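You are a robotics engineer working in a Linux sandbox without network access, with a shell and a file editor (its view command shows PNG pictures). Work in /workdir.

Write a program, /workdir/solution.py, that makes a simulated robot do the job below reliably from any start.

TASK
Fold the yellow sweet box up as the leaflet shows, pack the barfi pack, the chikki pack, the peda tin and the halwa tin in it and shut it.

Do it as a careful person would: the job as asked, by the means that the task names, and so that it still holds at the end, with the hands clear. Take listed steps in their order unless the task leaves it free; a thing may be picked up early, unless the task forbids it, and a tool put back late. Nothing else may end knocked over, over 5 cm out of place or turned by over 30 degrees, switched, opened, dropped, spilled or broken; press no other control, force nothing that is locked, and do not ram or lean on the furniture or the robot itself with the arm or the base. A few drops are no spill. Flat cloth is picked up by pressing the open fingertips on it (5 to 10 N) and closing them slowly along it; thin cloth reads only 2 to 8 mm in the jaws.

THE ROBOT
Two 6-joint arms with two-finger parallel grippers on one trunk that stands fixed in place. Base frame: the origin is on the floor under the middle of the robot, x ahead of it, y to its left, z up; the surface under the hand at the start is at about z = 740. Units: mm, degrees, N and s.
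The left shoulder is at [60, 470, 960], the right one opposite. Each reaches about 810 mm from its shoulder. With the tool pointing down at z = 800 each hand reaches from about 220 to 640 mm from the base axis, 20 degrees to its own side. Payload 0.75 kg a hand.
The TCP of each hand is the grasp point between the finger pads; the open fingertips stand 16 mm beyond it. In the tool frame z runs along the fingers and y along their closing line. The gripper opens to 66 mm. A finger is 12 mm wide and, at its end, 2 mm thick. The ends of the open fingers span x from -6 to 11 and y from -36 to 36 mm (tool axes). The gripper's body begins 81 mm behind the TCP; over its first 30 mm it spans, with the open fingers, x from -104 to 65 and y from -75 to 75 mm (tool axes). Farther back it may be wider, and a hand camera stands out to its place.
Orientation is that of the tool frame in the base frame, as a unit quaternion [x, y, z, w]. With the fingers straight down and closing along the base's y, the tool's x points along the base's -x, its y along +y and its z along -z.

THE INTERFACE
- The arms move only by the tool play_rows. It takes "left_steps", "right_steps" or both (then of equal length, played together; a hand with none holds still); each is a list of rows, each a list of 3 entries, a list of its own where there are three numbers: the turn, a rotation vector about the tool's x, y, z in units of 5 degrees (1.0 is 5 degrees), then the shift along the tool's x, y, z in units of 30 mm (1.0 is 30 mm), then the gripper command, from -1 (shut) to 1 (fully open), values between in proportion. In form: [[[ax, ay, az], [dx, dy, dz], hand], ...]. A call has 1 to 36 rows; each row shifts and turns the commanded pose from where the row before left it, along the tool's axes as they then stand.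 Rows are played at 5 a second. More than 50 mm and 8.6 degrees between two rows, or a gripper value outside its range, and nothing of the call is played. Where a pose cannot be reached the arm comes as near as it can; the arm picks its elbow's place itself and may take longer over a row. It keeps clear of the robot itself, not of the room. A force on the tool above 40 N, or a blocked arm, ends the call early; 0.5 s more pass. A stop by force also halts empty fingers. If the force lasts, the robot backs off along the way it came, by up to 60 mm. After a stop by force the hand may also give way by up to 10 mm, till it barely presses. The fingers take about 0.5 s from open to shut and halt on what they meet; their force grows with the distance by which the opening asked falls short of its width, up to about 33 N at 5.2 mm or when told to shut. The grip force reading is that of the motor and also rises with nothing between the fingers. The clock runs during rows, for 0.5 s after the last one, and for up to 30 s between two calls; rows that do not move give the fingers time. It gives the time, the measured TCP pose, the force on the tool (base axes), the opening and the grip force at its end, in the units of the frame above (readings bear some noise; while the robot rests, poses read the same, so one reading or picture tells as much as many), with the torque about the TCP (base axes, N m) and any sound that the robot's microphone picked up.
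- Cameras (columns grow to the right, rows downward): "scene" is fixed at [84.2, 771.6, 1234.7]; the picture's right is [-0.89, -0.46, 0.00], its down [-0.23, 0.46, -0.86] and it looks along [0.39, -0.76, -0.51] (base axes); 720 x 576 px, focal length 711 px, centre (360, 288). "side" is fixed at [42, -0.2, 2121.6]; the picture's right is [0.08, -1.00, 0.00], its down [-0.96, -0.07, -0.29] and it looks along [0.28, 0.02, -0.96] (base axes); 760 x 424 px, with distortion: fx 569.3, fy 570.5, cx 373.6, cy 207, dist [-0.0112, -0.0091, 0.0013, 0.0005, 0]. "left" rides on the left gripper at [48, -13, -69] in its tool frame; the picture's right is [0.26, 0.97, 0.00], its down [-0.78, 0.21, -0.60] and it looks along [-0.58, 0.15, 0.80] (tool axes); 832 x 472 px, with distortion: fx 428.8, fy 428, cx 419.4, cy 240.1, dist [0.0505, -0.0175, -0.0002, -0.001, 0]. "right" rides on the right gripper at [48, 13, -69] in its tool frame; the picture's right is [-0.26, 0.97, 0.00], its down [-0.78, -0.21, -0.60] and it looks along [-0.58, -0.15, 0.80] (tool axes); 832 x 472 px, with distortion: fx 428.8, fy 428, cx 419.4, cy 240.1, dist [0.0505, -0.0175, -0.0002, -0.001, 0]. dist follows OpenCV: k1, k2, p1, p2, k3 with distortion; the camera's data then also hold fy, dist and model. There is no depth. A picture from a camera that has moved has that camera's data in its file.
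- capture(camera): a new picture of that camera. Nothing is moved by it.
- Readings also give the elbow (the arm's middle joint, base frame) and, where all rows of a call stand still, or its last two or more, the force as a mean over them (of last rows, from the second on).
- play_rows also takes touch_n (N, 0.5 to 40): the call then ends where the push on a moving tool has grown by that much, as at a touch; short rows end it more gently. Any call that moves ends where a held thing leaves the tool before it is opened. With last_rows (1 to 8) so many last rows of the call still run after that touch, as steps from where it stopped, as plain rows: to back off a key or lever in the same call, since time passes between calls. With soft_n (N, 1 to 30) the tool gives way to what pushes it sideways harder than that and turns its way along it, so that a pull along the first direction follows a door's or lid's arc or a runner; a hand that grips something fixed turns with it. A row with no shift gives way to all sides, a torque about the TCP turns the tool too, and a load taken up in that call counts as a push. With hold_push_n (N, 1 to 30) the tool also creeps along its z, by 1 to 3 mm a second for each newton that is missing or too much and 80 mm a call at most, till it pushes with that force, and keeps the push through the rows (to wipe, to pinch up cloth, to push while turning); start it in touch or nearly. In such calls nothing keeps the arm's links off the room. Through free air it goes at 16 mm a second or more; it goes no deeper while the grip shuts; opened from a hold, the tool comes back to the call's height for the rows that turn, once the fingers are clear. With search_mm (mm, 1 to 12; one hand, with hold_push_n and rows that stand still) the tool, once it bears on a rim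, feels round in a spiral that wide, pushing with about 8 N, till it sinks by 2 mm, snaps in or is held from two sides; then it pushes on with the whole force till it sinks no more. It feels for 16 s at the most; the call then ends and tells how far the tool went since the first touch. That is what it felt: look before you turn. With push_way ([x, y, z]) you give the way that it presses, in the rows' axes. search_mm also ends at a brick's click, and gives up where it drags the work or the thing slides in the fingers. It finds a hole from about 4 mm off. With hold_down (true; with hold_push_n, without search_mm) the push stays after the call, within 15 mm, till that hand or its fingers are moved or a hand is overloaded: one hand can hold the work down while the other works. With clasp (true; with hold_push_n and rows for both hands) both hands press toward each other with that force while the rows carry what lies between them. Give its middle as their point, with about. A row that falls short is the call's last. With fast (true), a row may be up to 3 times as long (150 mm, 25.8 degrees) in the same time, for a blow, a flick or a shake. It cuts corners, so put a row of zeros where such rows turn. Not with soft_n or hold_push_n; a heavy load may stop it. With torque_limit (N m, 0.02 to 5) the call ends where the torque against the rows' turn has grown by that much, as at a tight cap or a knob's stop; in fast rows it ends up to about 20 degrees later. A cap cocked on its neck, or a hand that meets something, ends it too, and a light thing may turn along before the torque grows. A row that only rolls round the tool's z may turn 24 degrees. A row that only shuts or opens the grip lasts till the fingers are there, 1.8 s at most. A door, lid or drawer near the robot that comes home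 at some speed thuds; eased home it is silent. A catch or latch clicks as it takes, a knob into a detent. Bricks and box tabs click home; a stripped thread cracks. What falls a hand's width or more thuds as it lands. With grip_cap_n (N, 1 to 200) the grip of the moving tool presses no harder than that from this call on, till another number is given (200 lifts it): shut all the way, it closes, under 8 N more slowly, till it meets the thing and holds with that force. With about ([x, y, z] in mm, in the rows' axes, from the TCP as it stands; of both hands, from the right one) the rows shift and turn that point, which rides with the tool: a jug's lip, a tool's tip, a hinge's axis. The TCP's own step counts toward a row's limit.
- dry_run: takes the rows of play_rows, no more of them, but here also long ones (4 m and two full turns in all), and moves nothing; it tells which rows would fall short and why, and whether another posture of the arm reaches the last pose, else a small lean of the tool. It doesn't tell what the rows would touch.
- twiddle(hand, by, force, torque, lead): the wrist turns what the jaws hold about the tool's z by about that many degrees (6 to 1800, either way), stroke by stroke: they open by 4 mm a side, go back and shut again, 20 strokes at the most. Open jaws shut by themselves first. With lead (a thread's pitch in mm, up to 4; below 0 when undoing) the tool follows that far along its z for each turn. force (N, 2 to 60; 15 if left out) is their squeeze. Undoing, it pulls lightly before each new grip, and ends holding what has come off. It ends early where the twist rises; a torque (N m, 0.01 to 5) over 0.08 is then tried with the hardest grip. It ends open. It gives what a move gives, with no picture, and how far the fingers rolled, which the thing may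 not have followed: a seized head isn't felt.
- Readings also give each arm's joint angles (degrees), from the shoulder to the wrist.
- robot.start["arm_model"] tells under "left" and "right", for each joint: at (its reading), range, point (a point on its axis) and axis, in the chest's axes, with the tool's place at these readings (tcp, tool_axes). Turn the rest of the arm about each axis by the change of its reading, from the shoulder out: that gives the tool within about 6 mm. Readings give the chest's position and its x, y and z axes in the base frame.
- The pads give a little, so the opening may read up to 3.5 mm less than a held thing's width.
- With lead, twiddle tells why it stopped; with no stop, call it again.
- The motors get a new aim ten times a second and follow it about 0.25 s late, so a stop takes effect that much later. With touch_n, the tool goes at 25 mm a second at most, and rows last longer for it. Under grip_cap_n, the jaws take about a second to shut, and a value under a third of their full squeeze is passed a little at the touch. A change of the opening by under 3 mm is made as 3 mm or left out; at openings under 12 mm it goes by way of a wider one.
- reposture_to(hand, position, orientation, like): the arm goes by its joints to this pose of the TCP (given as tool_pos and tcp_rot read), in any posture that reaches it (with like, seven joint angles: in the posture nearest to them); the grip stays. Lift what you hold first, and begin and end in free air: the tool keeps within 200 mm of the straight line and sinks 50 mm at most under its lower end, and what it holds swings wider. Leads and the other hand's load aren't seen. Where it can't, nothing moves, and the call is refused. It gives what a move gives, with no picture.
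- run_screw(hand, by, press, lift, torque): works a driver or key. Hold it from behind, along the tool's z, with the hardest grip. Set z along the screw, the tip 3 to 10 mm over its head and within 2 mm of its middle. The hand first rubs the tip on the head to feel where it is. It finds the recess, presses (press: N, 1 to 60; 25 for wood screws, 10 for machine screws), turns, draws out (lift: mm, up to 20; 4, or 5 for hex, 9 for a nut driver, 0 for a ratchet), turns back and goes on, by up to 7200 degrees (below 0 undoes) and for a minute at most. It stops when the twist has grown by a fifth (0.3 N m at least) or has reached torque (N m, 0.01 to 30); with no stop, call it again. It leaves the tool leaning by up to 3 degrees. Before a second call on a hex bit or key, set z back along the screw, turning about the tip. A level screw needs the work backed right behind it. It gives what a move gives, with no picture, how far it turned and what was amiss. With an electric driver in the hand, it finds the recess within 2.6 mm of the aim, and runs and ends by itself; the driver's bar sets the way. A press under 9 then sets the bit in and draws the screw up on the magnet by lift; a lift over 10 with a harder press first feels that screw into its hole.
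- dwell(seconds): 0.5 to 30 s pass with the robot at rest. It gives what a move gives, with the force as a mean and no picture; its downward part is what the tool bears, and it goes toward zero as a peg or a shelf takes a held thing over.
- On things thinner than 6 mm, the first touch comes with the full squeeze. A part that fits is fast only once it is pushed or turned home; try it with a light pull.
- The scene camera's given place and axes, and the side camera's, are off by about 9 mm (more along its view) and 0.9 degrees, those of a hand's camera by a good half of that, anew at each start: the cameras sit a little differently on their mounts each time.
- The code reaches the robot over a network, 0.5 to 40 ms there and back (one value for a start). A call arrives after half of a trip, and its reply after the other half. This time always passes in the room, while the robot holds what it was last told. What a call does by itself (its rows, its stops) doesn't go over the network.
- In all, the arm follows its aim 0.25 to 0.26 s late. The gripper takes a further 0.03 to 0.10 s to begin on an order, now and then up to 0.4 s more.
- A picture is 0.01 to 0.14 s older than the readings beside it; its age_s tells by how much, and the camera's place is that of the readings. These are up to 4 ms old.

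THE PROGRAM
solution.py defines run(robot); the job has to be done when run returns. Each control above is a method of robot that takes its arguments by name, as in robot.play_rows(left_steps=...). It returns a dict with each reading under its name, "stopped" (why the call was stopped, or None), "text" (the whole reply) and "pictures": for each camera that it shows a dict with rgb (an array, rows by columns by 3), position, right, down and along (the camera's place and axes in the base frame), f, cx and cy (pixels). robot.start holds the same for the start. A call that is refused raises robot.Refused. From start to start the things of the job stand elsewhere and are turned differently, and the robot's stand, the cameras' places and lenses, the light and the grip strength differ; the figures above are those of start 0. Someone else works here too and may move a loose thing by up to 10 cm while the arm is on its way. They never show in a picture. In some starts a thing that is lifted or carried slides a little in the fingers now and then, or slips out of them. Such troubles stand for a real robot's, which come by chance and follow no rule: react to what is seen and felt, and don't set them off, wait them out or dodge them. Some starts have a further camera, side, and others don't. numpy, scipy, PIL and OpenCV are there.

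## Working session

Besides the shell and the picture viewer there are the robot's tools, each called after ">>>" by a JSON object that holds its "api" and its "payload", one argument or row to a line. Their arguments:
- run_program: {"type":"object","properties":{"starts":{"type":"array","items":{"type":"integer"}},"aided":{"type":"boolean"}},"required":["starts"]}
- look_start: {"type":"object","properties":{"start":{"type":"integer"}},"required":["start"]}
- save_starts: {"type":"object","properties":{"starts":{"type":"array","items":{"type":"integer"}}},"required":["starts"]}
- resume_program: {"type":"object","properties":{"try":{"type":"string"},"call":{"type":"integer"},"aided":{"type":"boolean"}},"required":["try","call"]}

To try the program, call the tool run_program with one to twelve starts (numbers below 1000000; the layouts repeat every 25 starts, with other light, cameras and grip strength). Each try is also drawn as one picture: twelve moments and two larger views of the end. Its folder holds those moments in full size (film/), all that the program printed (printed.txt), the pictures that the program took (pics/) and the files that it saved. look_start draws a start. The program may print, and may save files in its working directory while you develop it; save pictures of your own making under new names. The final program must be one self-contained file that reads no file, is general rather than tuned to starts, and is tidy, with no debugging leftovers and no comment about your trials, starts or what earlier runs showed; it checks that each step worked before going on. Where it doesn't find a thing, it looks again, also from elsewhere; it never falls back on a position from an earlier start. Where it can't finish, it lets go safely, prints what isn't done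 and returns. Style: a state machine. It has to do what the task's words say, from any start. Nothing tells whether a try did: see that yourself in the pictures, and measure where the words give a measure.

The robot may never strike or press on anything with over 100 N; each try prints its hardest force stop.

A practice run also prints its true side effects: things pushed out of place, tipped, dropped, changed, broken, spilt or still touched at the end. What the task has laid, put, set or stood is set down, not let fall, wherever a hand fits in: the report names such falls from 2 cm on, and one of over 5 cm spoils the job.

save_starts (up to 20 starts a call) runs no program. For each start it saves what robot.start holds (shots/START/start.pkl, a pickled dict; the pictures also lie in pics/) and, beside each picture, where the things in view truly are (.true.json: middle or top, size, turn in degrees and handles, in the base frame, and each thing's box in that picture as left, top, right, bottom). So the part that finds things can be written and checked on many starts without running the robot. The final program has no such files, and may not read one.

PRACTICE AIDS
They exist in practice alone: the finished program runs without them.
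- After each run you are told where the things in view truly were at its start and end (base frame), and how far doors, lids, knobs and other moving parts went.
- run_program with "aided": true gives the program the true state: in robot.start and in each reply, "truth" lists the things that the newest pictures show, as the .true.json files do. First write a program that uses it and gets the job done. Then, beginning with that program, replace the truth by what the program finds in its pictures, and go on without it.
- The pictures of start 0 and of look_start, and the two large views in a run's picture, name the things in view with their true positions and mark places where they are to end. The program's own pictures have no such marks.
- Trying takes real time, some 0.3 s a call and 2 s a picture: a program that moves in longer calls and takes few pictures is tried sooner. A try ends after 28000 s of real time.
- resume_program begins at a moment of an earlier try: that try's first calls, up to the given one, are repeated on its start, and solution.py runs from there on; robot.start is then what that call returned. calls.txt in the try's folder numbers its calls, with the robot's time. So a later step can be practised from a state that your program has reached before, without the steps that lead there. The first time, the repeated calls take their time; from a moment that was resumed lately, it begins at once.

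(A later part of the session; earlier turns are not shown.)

```bash
cd /workdir; cat src/g_hands.py
```

```text
# ---------------------------------------------------------------- handwork

class Crease:
    """A crease that lies on the table, and the hand's spots for turning the flap beyond it."""

    def __init__(self, frame, point, out, length):
        self.frame, self.length = frame, length
        self.point, self.out = np.array([*point, 0.0]), np.array([*out, 0.0])
        self.slant, self.facing = 0, 0

    def poses(self, slants):
        """Slants along the crease, with either facing that closes the fingers across it."""
        return [(slant, facing) for slant in slants for facing in ((270, 90) if self.out[0] else (180, 0))]

    def posed(self, pose):
        self.slant, self.facing = pose
        return self

    def tool(self, lean):
        frame = self.frame
        slant = (0, self.slant) if self.out[0] else (self.slant, 0)
        return rot(frame.axes @ np.cross(UP, self.out) * frame.lid_side * lean) @ frame.tool(*slant, self.facing)

    def along(self, angle):
        return cos(angle) * self.out + sin(angle) * UP

    def pinch(self, turn, span, opening, height, force=0.0, inwards=0.0):
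        """The inner fingertip on the card short of the crease, the outer one 'span' from it, turned up about it."""
        inner = self.point - (62 - self.length) * self.out + height * UP
        return Spot(self.frame.place(inner + span / 2 * self.along(turn)), self.tool(-turn), opening,
                    self.frame.axes @ (-force * UP - inwards * self.out))

    def behind(self, angle, radius, lean, opening=66.0, press=0.0, drive=0.0, deeper=0.0):
        """The outer fingertip behind the flap at that angle, pressing towards the crease and driving it on."""
        frame, tool = self.frame, self.tool(lean)
        radial, normal = self.along(angle), self.along(angle + 90)
        finger = frame.place(self.point + 1.5 * UP + radius * radial - 1.5 * normal) + deeper * tool[:, 2]
        across = tool[:, 1] * np.sign(tool[:, 1] @ frame.axes @ self.out)
        return Spot(finger - opening / 2 * across, tool, opening, frame.axes @ (drive * normal - press * radial))

    def before(self, angle, gap, height):
        """The inner fingertip at that height, and that far short of the edge of the flap standing at that angle."""
        return Spot(self.frame.place(self.point + (self.length * cos(angle) - gap + 25) * self.out + height * UP), self.tool(0), 50)


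class Hands:
    """What the two hands do to the box. 'front' is the hand on the front wall's side, 'back' the other."""

    def __init__(self, rig, frame):
        self.rig, self.frame, self.angles = rig, frame, dict.fromkeys(CREASES, 0.0)
        self.front, self.back = ("right", "left") if frame.lid_side > 0 else ("left", "right")

    def end(self, hand):
        return 1 if hand == self.back else -1

    def surface(self):
        return surface(self.frame, self.angles)

    def headroom(self):
        """The height at which the fingertips pass over the box."""
        return max(85.0, self.surface()[:, 2].max() - TABLE + 30)

    def approach(self, hand, spot):
        """Over the box to above the spot, and down to it."""
        rig, height = self.rig, self.headroom()
        rig.rise([hand], height)
        rig.travel({hand: spot.but(UP * max(0.0, TABLE + height - spot.tip[2]), push=(0, 0, 0))})
        if spot.tip[2] < TABLE + height:
            rig.go(hand, spot, free=True)

    def let_go(self, hands):
        """From wherever the hands have stopped: stop pushing, open the fingers and draw back along them."""
        spots = {hand: self.rig.actual(hand) for hand in hands}
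        paths = {}
        for hand, spot in spots.items():
            wide = min(66.0, spot.opening + (45 if spot.opening > 2 else 0))
            if spot.tip[2] < TABLE + self.headroom():
                paths[hand] = [spot, spot.but(4 * UP, wide), spot.but(8 * UP, wide), spot.but(45 * UP - 25 * spot.tool[:, 2], wide)]
        if paths:
            self.rig.move(paths, 12, grip_cap_n=200)

    def part(self):
        """Take the hands up over the box, and apart if they are close."""
        rig = self.rig
        rig.rise(HANDS, self.headroom() + 15)
        if rig.aimed("left").distance(rig.aimed("right").points()) < 40:
            rig.move({hand: [rig.aimed(hand).but((0, -70 * SIGN[hand], 0))] for hand in HANDS})

    def hold(self, hand, x, y, leans=(28, 34, 22, 40)):
        """Press the card down on the table with the shut fingers, leaning out of the other hand's way."""
        rig, end = self.rig, self.end(hand)
        poses = [(0, end * lean, facing) for lean in leans for facing in (180 + 90 * end, 180 - 90 * end)]
        pose = rig.choose(hand, lambda pose: [self.frame.spot((x, y, z), pose) for z in (3, 85)], poses, [])
        self.approach(hand, self.frame.spot((x, y, 13), pose))
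        rig.go(hand, self.frame.spot((x, y, 3), pose), self.frame.spot((x, y, 3), pose, push=(0, 0, -17)), step=5)

    def drag(self, goal):
        """Slide the blank to the goal with the fingertips of both hands."""
        rig, start = self.rig, self.frame
        holds = {self.back: ((0, 190), (0, 12, 90)), self.front: ((0, -20), (0, -15, 270))}

        def spot(frame, hand, height, push=(0, 0, 0)):
            return frame.spot((*holds[hand][0], height), holds[hand][1]).but(push=push)

        rig.rise(HANDS, self.headroom())
        rig.travel({hand: spot(start, hand, self.headroom()) for hand in HANDS})
        rig.move({hand: [spot(start, hand, 13)] for hand in HANDS}, free=True)
        rig.move({hand: [spot(start, hand, 3), spot(start, hand, 3, -10 * UP)] for hand in HANDS}, 5)
        paths = {}
        for hand in HANDS:
            height = rig.actual(hand).tip[2] - TABLE
            way = spot(goal, hand, 0).tip - spot(start, hand, 0).tip
            push = 8 * way / max(np.linalg.norm(way), 3.0) - 10 * UP
            paths[hand] = [spot(start.towards(goal, part), hand, height, push) for part in (0, 0.25, 0.5, 0.75, 1)]
        rig.move(paths, 8)
        rig.move({hand: [rig.actual(hand).but(UP * z, opening=0) for z in (0, 15, 85)] for hand in HANDS}, 15)

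    def slide(self, goal):
        """Take the box by its finished front wall and slide it to the goal."""
        rig, hand, start = self.rig, self.front, self.frame

        def spot(frame, pose, z, opening):
            return frame.spot((0, -68.2, z), pose, opening)

        pose = rig.choose(hand, lambda pose: [spot(frame, pose, z, 40) for frame in (start, goal) for z in (32, 85)],
                          [(lean, 0, facing) for lean in (0, -10, -20) for facing in (180, 0)])
        self.approach(hand, spot(start, pose, 32, 40))
        rig.go(hand, spot(start, pose, 32, 0), spot(start, pose, 32, 0), grip_cap_n=12)
        rig.go(hand, spot(goal, pose, 32, 0), step=10)
        rig.go(hand, spot(goal, pose, 32, 40), spot(goal, pose, 32, 40), spot(goal, pose, 85, 40), grip_cap_n=200)

    def prise(self, hand, crease, tilt):
        """Raise a flat flap: with one fingertip on the card, catch the flap's edge with the other and turn the hand."""
        rig, arm, length = self.rig, self.rig.arms[hand], crease.length
        inside, top, force = 62 - length, 45.0, 17.0
        crease.posed(rig.choose(hand, lambda pose: [crease.posed(pose).pinch(turn, 66, 66, 3) for turn in (-6, 8, 20, 32, top)],
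                                crease.poses((0, -5, 5, -10, 10, -15, 15, -20, 20))))
        self.approach(hand, crease.pinch(-tilt, 66, 66, 14))
        rig.go(hand, crease.pinch(-tilt, 66, 66, 3), crease.pinch(-tilt, 66, 66, 3, force), step=5)
        height = rig.actual(hand).tip[2] - TABLE + 1.5
        rig.go(hand, crease.pinch(-tilt, 66, length + 4, height, force, 4), grip_cap_n=10)
        inside = np.clip(arm.width + 2 - length, 5, inside)
        steps, q = [], arm.aim
        for turn in (-1, 2, 6, 10, 16, 22, 29, 36, 43):
            span = inside * cos(turn) + np.sqrt(length ** 2 - (inside * sin(turn)) ** 2)
            spot = crease.pinch(turn, span, length + (4 if turn < 0 else -4), height, force, np.interp(turn, (10, 36), (4, 0)))
            q = arm.joints_for(spot.tip, spot.tool, q)
            steps.append((q, spot.opening, spot.push))
        rig.play({hand: steps})
        rig.go(hand, crease.pinch(turn, 66, 66, height, 6), crease.pinch(turn, 66, 66, height + 2),
               crease.pinch(turn, 66, 66, height + 12), crease.pinch(turn / 2, 66, 66, height + 35),
               crease.pinch(0, 66, 66, height + 70), grip_cap_n=200)

    def push_up(self, hand, crease, angle, slants, radius):
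        """Get a finger behind a flap that stands at that angle, and push it upright."""
        rig, length = self.rig, crease.length
        depth = min(length * sin(angle) - 1, 22)
        crease.posed(rig.choose(hand, lambda pose: [crease.posed(pose).behind(min(angle, 45), length + 8, 8, deeper=depth),
                                                    crease.behind(90, radius, 5, 40), crease.behind(135, radius, 15, 40)],
                                crease.poses(slants)))
        if angle > 45:
            self.approach(hand, crease.behind(angle - 14, length, 8, deeper=14))
            rig.go(hand, crease.behind(max(70, angle), radius, 5, 50, drive=2), step=8)
            return
        self.approach(hand, crease.behind(angle, length + 9, 8, deeper=depth - 7))
        rig.go(hand, crease.behind(angle, length + 8, 8, deeper=depth).but(push=-2 * UP), step=8)
        rig.go(hand, crease.behind(angle, length, 8, press=6, deeper=depth),
               crease.behind(angle + 10, length, 8, press=6, drive=2, deeper=depth),
               crease.behind(max(40, angle + 12), length, 8, press=6, drive=4, deeper=depth + 2),
               crease.behind(max(55, angle + 14), length, 8, press=3, drive=4, deeper=depth + 4),
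               crease.behind(max(70, angle + 16), radius, 5, 50, drive=4), step=8)

    def fold(self, hand, crease, angle, to, slants, seconds, drive):
        """Push a flap over to the angle 'to' and keep it there, so that the crease sets."""
        rig, radius = self.rig, crease.length - 14
        self.push_up(hand, crease, angle, slants, radius)
        rig.go(hand, *[crease.behind(a, radius, 5 if a < 130 else 15, 40 if a < 140 else 20, drive=4 if a < 130 else drive)
                       for a in (*np.arange(95, to, 20), to)], step=8)
        rig.wait(seconds)
        away = crease.behind(0.45 * to, radius + 8, 8, 48)
        rig.go(hand, *[crease.behind(a, radius + 2, 12, 30) for a in np.arange(to - 25, 100, -25)],
               crease.behind(0.5 * to + 10, radius + 4, 8, 48), away, away.but(45 * UP), step=12)

    def ease(self, hand, crease, angle):
        """With the inner finger, push an upright flap back out to that angle if it leans in further."""
        poses = [(crease.slant, crease.facing)] * bool(crease.slant) + crease.poses((10, 15, 20, 25))
        crease.posed(self.rig.choose(hand, lambda pose: [crease.posed(pose).before(angle, 22, 85), crease.before(angle, 0, 26)], poses))
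        self.approach(hand, crease.before(angle, 22, 26))
        self.rig.go(hand, *[crease.before(angle, 0, 26)] * 3, crease.before(angle, 18, 26), crease.before(angle, 18, 60), step=6)

    def brace(self, hand, side):
        """Take a side by its faces and keep the box down, the side leaning out a little; returns the spot for setting it upright."""
        rig, end = self.rig, self.end(hand)

        def spot(pose, x, z, opening, force=0):
            return self.frame.spot((side * x, end * (12 + 0.5 * z), z), pose, opening, (0, 0, -force))

        poses = [(side * 9, end * lean, facing) for lean in (28, 34, 40, 46, 22) for facing in (180 + 90 * end, 180 - 90 * end)]
        pose = rig.choose(hand, lambda pose: [spot(pose, 93, 85, 56), spot(pose, 88, 26, 56)], poses, [])
        self.approach(hand, spot(pose, 93, 70, 56))
        rig.go(hand, spot(pose, 86, 26, 56), spot(pose, 83, 26, 0), spot(pose, 83, 26, 0), spot(pose, 86, 26, 0, 12), step=12)
        return spot((-side * 4, *pose[1:]), 80, 26, 0, 4)

    def fold_ear(self, side, end):
        """Brace the side, sweep its ear round and pinch it flat against the side."""
        rig = self.rig
        hand = self.back if end > 0 else self.front

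        def spot(pose, x, y, opening, z=26):
            return self.frame.spot((side * (x + opening / 2), end * y, z), pose, opening)

        upright = self.brace(other(hand), side)
        poses = [(lean_x, end * lean_y, facing) for lean_y in (10, 16, 22, 28, 34) for lean_x in (0, -side * 8) for facing in (270, 90)]
        pose = rig.choose(hand, lambda pose: [spot(pose, 132, 74, 0), spot(pose, 108, 108, 0), spot(pose, 42, 60, 64),
                                              spot(pose, 77, 36, 12)], poses)
        self.approach(hand, spot(pose, 132, 74, 0))
        rig.go(hand, spot(pose, 122, 91, 0), spot(pose, 105, 102, 0), spot(pose, 80, 107, 24), spot(pose, 58, 100, 48), spot(pose, 44, 82, 62),
               spot(pose, 42, 60, 64), spot(pose, 46, 38, 58), spot(pose, 66, 36, 32), spot(pose, 77, 36, 12), step=8)
        rig.go(hand, spot(pose, 52, 42, 56), spot(pose, 44, 50, 64), spot(pose, 44, 50, 64, 80), spot(pose, 10, 100, 64, 95), step=12)
        rig.go(other(hand), upright)
        rig.wait(3)
        upright = upright.but(push=(0, 0, 0))
        rig.go(other(hand), upright, upright.but(opening=50), upright.but(-70 * upright.tool[:, 2], 50))

    def roll(self):
        """With one finger, push the front wall up and the inner wall over the ears, while the other finger keeps the front
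        wall upright; then pinch both walls together. Pushed near its crease, the inner wall would fold the wall's top instead."""
        rig, hand = self.rig, self.front
        # The inner fingertip's y and z, the lean, the opening, and the push along y and z.
        rolling = [(-190, 4, 36, 0, 0, -2), (-176, 3, 36, 0, 4, -1), (-163, 26, 36, 0, 3.5, 1), (-140, 55, 40, 20, 4, 0),
                   (-118, 64, 44, 46, 4, -2), (-97, 72, 47, 58, 3.5, -2), (-77, 76, 48, 60, 3, -2), (-60, 76, 49, 48, 3, -2),
                   (-39, 79, 46, 50, 3, -2), (-35, 66, 33, 45, 2, -4), (-38, 52, 20, 37, 2, -5), (-44, 42, 8, 29, 2, -6),
                   (-49, 35, 0, 25, 2, -6), (-50, 28, 0, 34, 0, -5), (-50, 22, 0, 34, 0, -3)]
        pinching = [(-56, 19, 0, 22, 0, -1), (-62, 18, 0, 12, 0, 0), (-68, 18, 0, 0, 0, 0)]
        rocking = [(-68, 19, lean, 0, 0, 0) for lean in (0, 6, 12, 12, 6, 0, 0)]       # lifts tabs that drag on the base

        def path(slant, way):
            return [self.frame.spot((28, y - opening / 2 * cos(lean), z - opening / 2 * sin(lean)), (slant, -lean, 180), opening, (0, *push))
                    for y, z, lean, opening, *push in way]

        self.hold(self.back, 0, 50, (34, 28))
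        slant = rig.choose(hand, lambda slant: path(slant, rolling + rocking), (6, 0, 12))
        self.approach(hand, path(slant, rolling)[0].but(8 * UP, push=(0, 0, 0)))
        rig.go(hand, *path(slant, rolling), step=6)
        rig.go(hand, *path(slant, pinching), step=7, grip_cap_n=9)
        if not 5 < rig.arms[hand].width < 30:
            raise Stopped("the fingers do not hold the two walls")
        rig.go(hand, *path(slant, rocking), grip_cap_n=200)

    def seat(self):
        """Press on the wall's top with the back hand. The front hand lets the wall go and pinches it again, which moves
        the tabs to and fro over their slots till they click in."""
        rig, frame, hand, grip = self.rig, self.frame, self.back, self.rig.actual(self.front)
        pinched, loose, y = grip.but(opening=0), grip.but(opening=20), frame.local(grip.tip)[1] + 3

        def spot(pose, z, force=0, aside=0):
            return frame.spot((-58, y + aside, z), pose, 0, (0, 0, -force))

        poses = [(-lean_x, lean_y, facing) for lean_x in (15, 22, 28) for lean_y in (15, 25, 32) for facing in (270, 90, 225, 45)]
        pose = rig.choose(hand, lambda pose: [spot(pose, 55), spot(pose, 85)], poses)
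        rig.go(self.front, pinched, grip_cap_n=9)
        rig.rise([hand], 75)
        rig.travel({hand: spot(pose, 78, aside=50)})
        for most in (27, 28, 30):
            rig.go(hand, spot(pose, 72), free=True)
            rig.go(hand, spot(pose, 58), spot(pose, 57, 3), step=5)
            for force, squeeze in ((12, 0), (20, 0), (24, 0), (most, 7), (most, 12), (most, 20)):
                rig.go(hand, spot(pose, 56, force), step=6)
                rig.wait(1)
                _, slid, height = frame.local(rig.actual(hand).tip)
                if rig.clicks or height <= 47:
                    break
                if squeeze:
                    rig.go(self.front, loose, loose, loose, pinched, pinched, pinched, grip_cap_n=squeeze)
            if rig.clicks:
                rig.go(self.front, loose, loose)
                rig.wait(2)
            rig.go(hand, spot(pose, 58, aside=slid - y), spot(pose, 76, aside=slid - y))
            if rig.clicks:
                break
            y += 3.5 if height > 47 or slid < y else -5       # the finger has slipped off the wall if it is that low
            rig.go(self.front, pinched, grip_cap_n=9)
        rig.go(hand, spot(pose, 90, aside=80))
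        rig.go(self.front, grip.but(opening=60), grip.but(70 * UP, 60), grip_cap_n=200)

    def raise_lid(self):
        """Hold the base down, take the lid by its near wing and stand it upright with the back wall."""
        rig, frame, hand, wing = self.rig, self.frame, self.back, self.angles["near wing"]
        crease, start = Crease(frame, (-77.1, 185), (-1, 0), 42.5), self.angles["back"]

        def spot(pose, back, opening):
            turn, shift = folded({"back": back})["lid"]
            return Spot(frame.place(turn @ (crease.point + 1.5 * UP + 17 * crease.along(wing)) + shift),
                        frame.axes @ turn @ frame.axes.T @ crease.posed(pose).tool(90 - wing), opening)

        self.hold(self.front, 25, -15, (28, 22))
        pose = rig.choose(hand, lambda pose: [spot(pose, back, 0) for back in (0, 20, 40, 60, 85)], [(48, 90), (48, 270)])
        first, last = spot(pose, start, 36), spot(pose, 85, 40)
        self.approach(hand, first.but(-55 * first.tool[:, 2]))
        rig.go(hand, first, first.but(opening=0), first.but(opening=0), step=10, grip_cap_n=12)
        rig.go(hand, *[spot(pose, back, 0) for back in np.linspace(start, 85, 7)[1:]], step=10)
        rig.wait(6)
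        away = Spot(last.tip + 50 * UP, spot(pose, 55, 40).tool, 40)
        rig.go(hand, last, last, away, Spot(away.tip + frame.axes @ (0, 130, 0), spot(pose, 20, 40).tool, 40), grip_cap_n=200)

    def shut(self):
        """The back hand brings the lid over; the front hand steadies the box, tucks the flap in and presses the lid flush."""
        rig, frame, front, back = self.rig, self.frame, self.front, self.back
        wall, lid, flap = (self.angles[name] for name in ("back", "lid", "flap"))

        def on_lid(wall, lid, radius):
            turn, shift = folded({"back": wall, "lid": lid})["lid"]
            return turn @ (0, 122.6 + radius, 0) + shift, turn[:, 1], turn[:, 2]

        def behind(pose, wall, lid, radius, press, drive, lean=35, opening=66):
            """The foremost finger behind the lid; with a radius beyond its end, hooked that far over it."""
            point, along, inwards = on_lid(wall, lid, min(radius, 134.5))
            over = max(radius - 134.5, 0)
            tip = point - over * np.array([0, sin(lean), cos(lean)]) + (opening / 2 + 2 + 0.45 * over) * np.array([0, cos(lean), -sin(lean)])
            return frame.spot(tip, (pose[0], lean, pose[1]), opening, press * along + drive * inwards)

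        def astride(pose, lid, down=3, forward=2, radius=45):
            """One finger on the lid, the other behind the back wall."""
            top, rear = on_lid(90, lid, radius)[0], np.array([0, 73.1, 36])
            lean = np.degrees(np.arctan2(top[2] - rear[2], rear[1] - top[1]))
            return frame.spot((top + rear) / 2, (pose[0], lean, pose[1]), np.linalg.norm(top - rear), (0, -forward, -down))

        def past_edge(flap, drive=0, off=0):
            """The finger's side against the flap's edge, so that it doesn't push the lid down."""
            turn, shift = folded({"back": 90, "lid": 63, "flap": flap})["flap"]
            return frame.spot(turn @ (0, 297.8, 0) + shift - (0, 1 + off, 10), (0, -28, 180), 0, (0, drive, 0))

        def on_wall(y, z, force=0, lean=48, opening=0):
            return frame.spot((0, y, z), (0, -lean, 180), opening, (0, 0, -force))

        def path(pose):
            """A lid that is creased already would fold further instead of raising the wall, unless pushed near its crease."""
            if lid < 20:
                way = [(wall + 10, lid + 3, 159.5, -1.5, 1), (max(62, wall + 12), max(6, lid + 4), 149.5, -1, 1.5),
                       (86, max(10, lid + 5), 110, 0, 1.5), (90, 25, 85, 0, 2), (90, 40, 56, 0, 2.5, 42), (90, 48, 48, 0, 3, 46)]
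                return [behind(pose, *stage) for stage in [(wall, lid, 159.5, -1, 0)] + way]
            upright = max(wall, 92 - lid)
            way = [(wall, lid, 150, 0, 0), (upright, lid, 134, 0, 0), (upright, lid, 14, 0, 0, 35, 40),
                   ((upright + 90) / 2, lid, 12, 1, 3, 40, 34), (90, max(lid, 45), 12, 0, 4, 50, 30)]
            return [behind(pose, *stage) for stage in way] + [astride(pose, 55, 1, 3, 18)]

        self.approach(front, on_wall(-125, 66))
        rig.go(front, on_wall(-66, 62), free=True)
        rig.go(front, on_wall(-61, 55), on_wall(-61, 54.5, 10), step=5)
        pose = rig.choose(back, lambda pose: path(pose) + [astride(pose, 63), astride(pose, 90)],
                          [(lean, facing) for lean in (0, 10, 20, -10) for facing in (180, 0)])
        self.approach(back, path(pose)[0].but(frame.axes @ (0, 14, 0), push=(0, 0, 0)))
        rig.go(back, *path(pose), step=7)
        rig.go(front, on_wall(-66, 60), on_wall(-115, 66), past_edge(flap, 0, 30))
        rig.go(back, astride(pose, 63), step=6)
        rig.go(front, past_edge(flap), *[past_edge(angle, 2) for angle in np.linspace(flap, 105, 5)[1:]], step=5)
        rig.move({back: [astride(pose, 71, 6), astride(pose, 80, 7)], front: [on_wall(-51, 59, 0, 30), on_wall(-56, 59, 0, 34)]}, 3)
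        rig.go(front, on_wall(-80, 63, 0, 34), on_wall(-100, 105, 0, 30), on_wall(-62, 100, 0, 3, 18))
        rig.move({back: [astride(pose, 84, 6)], front: [on_wall(-61, 68, 0, 3, 18)]}, 4)
        rig.move({back: [astride(pose, 88, 4)], front: [on_wall(-60, 54, 14, 3, 18)]}, 3)
        rig.wait(8)
        rig.go(back, astride(pose, 88, 0, 0), astride(pose, 88, 0, 0).but(frame.axes @ (0, 8, 25), 66), step=4)
        rig.go(front, on_wall(-60, 56, 0, 3, 18), on_wall(-75, 90, 0, 3, 18), step=6)
```

```bash
cd /workdir; cat src/i_job.py
```

```text
# ---------------------------------------------------------------- the job

MIDDLE = np.array([400.0, 0.0, TABLE])
FOR_WALLS, FOR_LID, FOR_PACKING = (397, -30), (400, -60), (370, 15)     # where the box is worked on: x, and y towards the lid
SIDES = {"near": -1, "far": 1}
BERTHS = ((35, -16, 0), (-36, -17, 0), (30, 37, 90), (-30, 37, 90))     # x, y and heading of each sweet in the box


class Job:
    """The states of the job. Each one does one thing, looks at what came of it and returns the state to go on with."""

    def __init__(self, robot):
        self.rig = Rig(robot)
        self.eyes = Eyes(self.rig)
        self.sweets = list_sweets()
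        self.hands = self.porter = None
        self.state = self.find_blank
        self.tries, self.doubts, self.fold_to, self.locked = Counter(), {}, {}, ()

    def work(self):
        stopped = False
        while self.state:
            try:
                if stopped:
                    self.recover()
                    stopped = False
                self.state = self.state()
            except Stopped:
                stopped = True

    def attempt(self, what, limit):
        """Counts a try, and returns how many went before it."""
        self.tries[what] += 1
        if self.tries[what] > limit:
            raise Trouble("could not " + what)
        return self.tries[what] - 1

    def recover(self):
        self.attempt("move the arms freely", 40)
        self.let_go()
        if self.porter:
            self.look()

    def let_go(self):
        for sweet in self.sweets:
            if sweet.held_by:
                self.porter.set_down(sweet)
        if self.hands:
            self.hands.let_go(HANDS)

    def stand_aside(self, hands):
        self.rig.rise(hands, 190)
        self.rig.travel({hand: Spot((380, -370 * SIGN[hand], TABLE + 230), DOWN, 66) for hand in hands})

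    # ------------------------------------------------------------ looking

    def expect(self, name, angle, doubt):
        """Notes what the next move should make of a crease, and returns its angle so far."""
        before, self.hands.angles[name], self.doubts[name] = self.hands.angles[name], angle, doubt
        return before

    def look(self):
        """Looks at the box from both ends and from the side, and finds its place and the angles of its creases."""
        hands, eyes = self.hands, self.eyes
        lengthwise = hands.frame.local(hands.surface())[:, 1]
        targets = {hands.front: min(lengthwise.min() + 130, 20), hands.back: max(lengthwise.max() - 130, -20)}
        hands.part()
        self.rig.travel({hand: eyes.spot(hand, hands.frame.place((0, y, 20)), -90 * SIGN[hand], 38, 340) for hand, y in targets.items()})
        fit = self.fit([eyes.take(name) for name in (*HANDS, "scene")])
        if fit.agreement < 0.6:
            self.attempt("make out the box", 6)
            self.stand_aside(HANDS)
            fit = max(fit, self.fit([eyes.take(name) for name in (*HANDS, "scene")]), key=lambda fit: fit.agreement)
        hands.frame, hands.angles = fit.box()
        hands.angles.update({name: 88.0 for name in EARS if hands.angles[name] > 55})      # folded in, they hardly show
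        self.doubts = {name: 40.0 for name in EARS if hands.angles[PANELS[name][0]] > 45}

    def fit(self, views):
        """The box as the views show it: as expected, else pushed out of place, else folded otherwise."""
        best = None
        for frame_doubt, least in (((8, 8, 4), 2.0), ((45, 45, 15), 2.0), ((20, 20, 8), 20.0)):
            fit = Fit(views, best.box()[0] if best else self.hands.frame, self.hands.angles, frame_doubt,
                      {name: self.doubts.get(name, least) for name in CREASES if name not in self.locked})
            fit.search()
            fit.refine()
            if not best or fit.agreement > best.agreement + 0.04:
                best = fit
            if best.agreement > 0.88:
                break
        return best

    def in_box(self, place):
        return bool(np.all(np.abs(self.hands.frame.local(np.r_[place, 0])[:2]) < (68, 56))) and self.hands.angles["front"] > 60

    def peer(self, sweet, place, distance):
        """What a hand's camera finds of the sweet when it looks at that place."""
        hand, inside = hand_for(sweet.place if sweet.place is not None and abs(place[1]) < 130 else place), self.in_box(place)
        target = np.r_[place, TABLE + 12]
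        away = shoulder(hand) - target
        bearing = np.degrees(np.arctan2(away[1], away[0]))
        sights = [(bearing + turn, slope, distance + more) for slope in ((12, 20) if inside else (35, 20, 50))
                  for more in (0, 60) for turn in (0, 30, -30, 60, -60, 90, -90, 120, -120)]
        sight = self.rig.choose(hand, lambda sight: [self.eyes.spot(hand, target, *sight)], sights,
                                [self.porter.obstacles(None), self.rig.aimed(other(hand)).points()])
        self.hands.approach(hand, self.eyes.spot(hand, target, *sight))
        return sweet.finds(self.eyes.take(hand), CARD * inside)

    def likely_places(self, sweet):
        if sweet.place is not None:
            yield sweet.place, 200
        self.stand_aside(HANDS)
        for miss, pose in sweet.finds(self.eyes.take("scene"))[:2]:
            if miss < 12:
                yield pose[:2], 200
        yield self.hands.frame.origin[:2], 260
        for y, x in itertools.product((380, -380, 150, -150), (340, 560)):
            yield np.array([x, y], float), 330

    def locate(self, sweet):
        """Finds the sweet from close by: where it was, else where the fixed camera shows it, else anywhere on the table."""
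        for place, distance in self.likely_places(sweet):
            for _ in range(3):
                finds = self.peer(sweet, place, distance)
                if not finds or finds[0][0] > 9:
                    break
                miss, pose = finds[0]
                if miss < (6 if self.in_box(place) else 3) and np.linalg.norm(pose[:2] - place) < 30:
                    sweet.place, sweet.yaw, sweet.viewed, sweet.packed = pose[:2], pose[2], True, self.in_box(pose[:2])
                    return
                place, distance = pose[:2], 200
        raise Trouble("could not find the " + sweet.name)

    # ------------------------------------------------------------ keeping the place of work in order

    def station(self, place):
        return Frame(place[0], place[1] * self.hands.frame.lid_side, 0.0, self.hands.frame.lid_side)

    def in_the_way(self, sweet, place):
        """Whether a sweet at that place would be met by the box, or by the fingers that work along its edges."""
        hands, walls = self.hands, self.station(FOR_WALLS)
        zones = [(surface(self.station(FOR_PACKING), {"front": 90, "top": 90, "inner": 90}), 22)]
        if hands.angles["front"] < 60:
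            zones += [(surface(walls, {}), 38)] + [(surface(hands.frame.towards(walls, part), {}), 4) for part in np.linspace(0.1, 0.9, 9)]
        return any(np.linalg.norm(points[:, :2] - place, axis=1).min() < sweet.radius + margin for points, margin in zones)

    def put_by(self, sweet):
        """Takes the sweet to a free place beside the work that is easy to reach."""
        side = np.sign(sweet.place[1])
        places = [np.array([x, side * y]) for x in range(350, 560, 25) for y in range(290, 420, 20)]
        places = [place for place in places if not self.in_the_way(sweet, place) and not self.in_the_way(sweet, place - (0, 10 * side))
                  and all(np.linalg.norm(place - each.place) > 100 for each in self.sweets if each is not sweet)]
        places.sort(key=lambda place: np.linalg.norm(place - sweet.place))
        leans = [(0, 0)] + [(along, across) for lean in (8, 16, 24, 32) for along in (lean, -lean) for across in (0, 6, -6)]
        plan = self.porter.plan(sweet, [(place, None) for place in places[:1]], leans, 0.0)
        if plan:
            self.porter.carry(sweet, plan)
        else:
            self.porter.draw_in(sweet)

    def settled(self, station):
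        """True if the box stands at that station with no sweet in its way; else does one thing about it."""
        hands, goal = self.hands, self.station(station)
        for sweet in self.sweets:
            if not sweet.packed and self.in_the_way(sweet, sweet.place) and self.tries["clear the " + sweet.name] < 4:
                self.attempt("clear the " + sweet.name, 4)
                self.locate(sweet)
                if self.in_the_way(sweet, sweet.place):
                    self.put_by(sweet)
                    self.locate(sweet)
                self.look()
                return False
        move, slack = (hands.slide, (10, 10, 4)) if hands.angles["front"] > 80 else (hands.drag, (12, 20, 6))
        leniency = 1 + self.tries["bring the box to its place of work"] / 12
        if np.all(np.abs([*(hands.frame.origin - goal.origin)[:2], hands.frame.yaw]) < leniency * np.array(slack)):
            return True
        self.attempt("bring the box to its place of work", 20)
        move(goal)
        hands.frame = goal
        self.look()
        return False

    def prised(self, hand, names, point, out, length, held_at):
        """True if these creases stand open enough for a finger to get behind the flap; else prises it up."""
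        if sum(self.hands.angles[name] for name in names) > 12:
            return True
        tilts = (1.3, 1.3, 0.5, 2.1)
        tilt = tilts[self.attempt("prise up the " + names[0], 9) % len(tilts)]
        for name in names:
            self.expect(name, 24 / len(names), 12)
        self.hands.hold(other(hand), 0, held_at, (40, 34, 28))
        self.hands.prise(hand, Crease(self.hands.frame, point, out, length), tilt)
        self.look()
        return False

    def inner_wall_prised(self):
        return self.hands.angles["front"] > 12 or self.prised(self.hands.front, ["inner", "top"], (0, -125.5), (0, -1), 51.5, 100)

    def fold(self, hand, name, crease, rest, first_to, *how):
        """Folds a flap over so that it comes to rest at about the angle 'rest'; further than before, if it fell short."""
        self.attempt("fold the " + name, 5)
        angle = self.expect(name, rest, 30)
        to = min(self.fold_to[name] + 1.3 * (rest - angle), 172) if name in self.fold_to and angle > rest - 20 else first_to
        self.fold_to[name] = to
        self.hands.fold(hand, crease, angle, to, *how)

    # ------------------------------------------------------------ states

    def find_blank(self):
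        self.attempt("find the flat box", 4)
        self.stand_aside(HANDS)
        views, fits = [self.eyes.take("scene", (0.01, 0.01))], []
        if self.tries["find the flat box"] > 2:
            self.rig.travel({hand: self.eyes.spot(hand, MIDDLE, -90 * SIGN[hand], 38, 420) for hand in HANDS})
            views = [self.eyes.take(hand, (8, 3)) for hand in HANDS]
        for lid_side in (1, -1):
            guesses = [Fit(views, Frame(*MIDDLE[:2], yaw, lid_side), {}, (70, 70, 25), {}) for yaw in (-60, 0, 60)]
            fits.append(min(guesses, key=Fit.search).refine())
        best = max(fits, key=lambda fit: fit.agreement)
        if best.agreement < 0.65:
            return self.find_blank
        self.hands = Hands(self.rig, best.box()[0])
        return self.calibrate

    def calibrate(self):
        """Pictures of the flat blank from many sides tell how far the arms and cameras are off their readings."""
        rig, eyes, frame, sightings = self.rig, self.eyes, self.hands.frame, []
        for hand in HANDS:
            for spot in eyes.survey(hand, frame, 14):
                rig.travel({hand: spot})
                seen = sighting(eyes.take(hand, (15, 4)), frame)
                if seen:
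                    sightings.append((hand, rig.arms[hand].q, *seen))
            self.stand_aside([hand])
        view = eyes.take("scene", (0.01, 0.01))
        check = Fit([view], frame, {}, (40, 40, 15), {})
        check.search()
        moved = np.linalg.norm(check.refine().box()[0].origin - frame.origin) > 4 and self.tries["find the flat box"] < 3
        if moved or min(sum(seen[0] == hand for seen in sightings) for hand in HANDS) < 8:
            return self.find_blank
        self.hands.frame = eyes.calibrate(sightings, frame, view)
        return self.find_sweets

    def find_sweets(self):
        view = self.eyes.take("scene")
        self.porter = Porter(self.hands, self.eyes, self.sweets, find_leaflet(view))
        for sweet in self.sweets:
            sweet.place = next((pose[:2] for miss, pose in sweet.finds(view) if miss < 12), None)
        return self.view_sweets

    def view_sweets(self):
        for sweet in self.sweets:
            if not sweet.viewed:
                self.locate(sweet)
        self.look()
        return self.fold_sides

    def fold_sides(self):
        hands = self.hands
        if not (self.settled(FOR_WALLS) and self.inner_wall_prised()
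                and all(self.prised(hands.front, [name + " side"], (81.6 * side, -45), (side, 0), 51, 58) for name, side in SIDES.items())):
            return self.fold_sides
        low = {name + " side": side for name, side in SIDES.items() if hands.angles[name + " side"] < 86}
        if not low:
            return self.fold_ears
        hands.hold(hands.back, 0, 45)
        for name, side in low.items():
            self.fold(hands.front, name, Crease(hands.frame, (81.6 * side, -25), (side, 0), 51), 91, 157, (-10, -15, -20, -25), 8, 9)
        self.look()
        return self.fold_sides

    def fold_ears(self):
        for side, end in (("far", "front"), ("near", "front"), ("near", "back"), ("far", "back")):
            name = "%s %s ear" % (side, end)
            if self.hands.angles[name] < 55:
                if self.settled(FOR_WALLS):
                    self.attempt("fold the " + name, 4)
                    self.expect(name, 88, 40)
                    self.hands.fold_ear(SIDES[side], 1 if end == "back" else -1)
                    self.look()
                return self.fold_ears
        return self.roll_front

    def roll_front(self):
        hands = self.hands
        if hands.angles["front"] > 84 and (self.rig.clicks or self.tries["lock the front wall"] > 3):
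            self.locked = ("front", "top", "inner", "near front ear", "far front ear")
            hands.angles.update(dict.fromkeys(self.locked, 90.0))
            return self.fold_wings
        if min(hands.angles[name + " side"] for name in SIDES) < 75 or min(hands.angles[name] for name in EARS) < 55:
            return self.fold_sides
        if self.settled(FOR_WALLS) and self.inner_wall_prised():
            self.attempt("lock the front wall", 7)
            self.rig.clicks = 0
            try:
                hands.roll()
                hands.seat()
            finally:
                for name, sprung in (("front", 52), ("top", 25), ("inner", 80)):
                    self.expect(name, 90 if self.rig.clicks else sprung, 30)
            self.look()
        return self.roll_front

    def fold_wings(self):
        hands = self.hands
        wings = {name + " wing": side for name, side in SIDES.items()}
        low = [name for name in wings if hands.angles[name] < 90.5 - 1.5 * self.tries["fold the " + name]]
        high = [name for name in wings if hands.angles[name] > 100 and self.tries["ease the " + name] < 3]
        if not low and not high and hands.angles["flap"] > 48:
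            return self.raise_lid
        if (self.settled(FOR_LID) and all(self.prised(hands.back, [name], (77.1 * wings[name], 204), (wings[name], 0), 42.5, 100) for name in low)
                and self.prised(hands.back, ["flap"], (0, 255.6), (0, 1), 42.2, 40)):
            hands.hold(hands.front, 0, 140, (28, 22, 34))
            for name in low + high:
                crease = Crease(hands.frame, (77.1 * wings[name], 208), (wings[name], 0), 42.5)
                if name in low:
                    self.fold(hands.back, name, crease, 96, 156, (10, 15, 20, 25), 8, 5)
                self.expect(name, 95, 20)
                hands.ease(hands.back, crease, 95 if name in low else 90 - 8 * self.attempt("ease the " + name, 3))
            if hands.angles["flap"] <= 48:
                self.fold(hands.back, "flap", Crease(hands.frame, (0, 255.6), (0, 1), 42.2), 58, 112, (0, -8, 8, -16, 16), 3, 4)
            self.look()
        return self.fold_wings

    def raise_lid(self):
        if self.hands.angles["back"] > 18:
            return self.pack
        if self.settled(FOR_PACKING):
            self.attempt("raise the lid", 4)
            try:
                self.hands.raise_lid()
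            finally:
                self.expect("back", 30, 15)
                self.expect("lid", 2, 6)
            self.look()
        return self.raise_lid

    def pack(self):
        for sweet, (x, y, turn) in zip(self.sweets, BERTHS):
            if not sweet.packed:
                self.locate(sweet)
                if not sweet.packed:
                    self.attempt("pack the " + sweet.name, 7)
                    frame = self.hands.frame
                    plan = self.porter.plan(sweet, [(frame.place((x, y, 0))[:2], frame.yaw + turn)],
                                            [(along, 0) for along in (0, -8, 8, -16, 16, -24, 24)], CARD)
                    self.stand_aside([other(hand_for(sweet.place))])
                    if plan:
                        self.porter.carry(sweet, plan)
                    else:
                        self.put_by(sweet)
                    self.look()
                return self.pack
        return self.shut

    def shut(self):
        angles = self.hands.angles
        if angles["back"] > 84 and angles["back"] + angles["lid"] > 176:
            self.stand_aside(HANDS)
            return None
        if self.settled(FOR_PACKING):
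            self.attempt("shut the lid", 4)
            try:
                self.hands.shut()
            finally:
                for name in ("back", "lid", "flap"):
                    self.expect(name, 90, 30)
            self.rig.wait(5)
            self.look()
        return self.shut


def run(robot):
    job = Job(robot)
    try:
        job.work()
    except (Trouble, robot.Refused) as trouble:
        print("Stopped in the step '%s': %s." % (job.state.__name__.replace("_", " "), trouble))
        print("Not packed: %s. The box is not shut." % (", ".join(sweet.name for sweet in job.sweets if not sweet.packed) or "nothing"))
        try:
            job.let_go()
            job.stand_aside(HANDS)
        except (Stopped, robot.Refused):
            print("The hands could not be taken clear.")
    else:
        print("The box is folded, packed and shut.")
```

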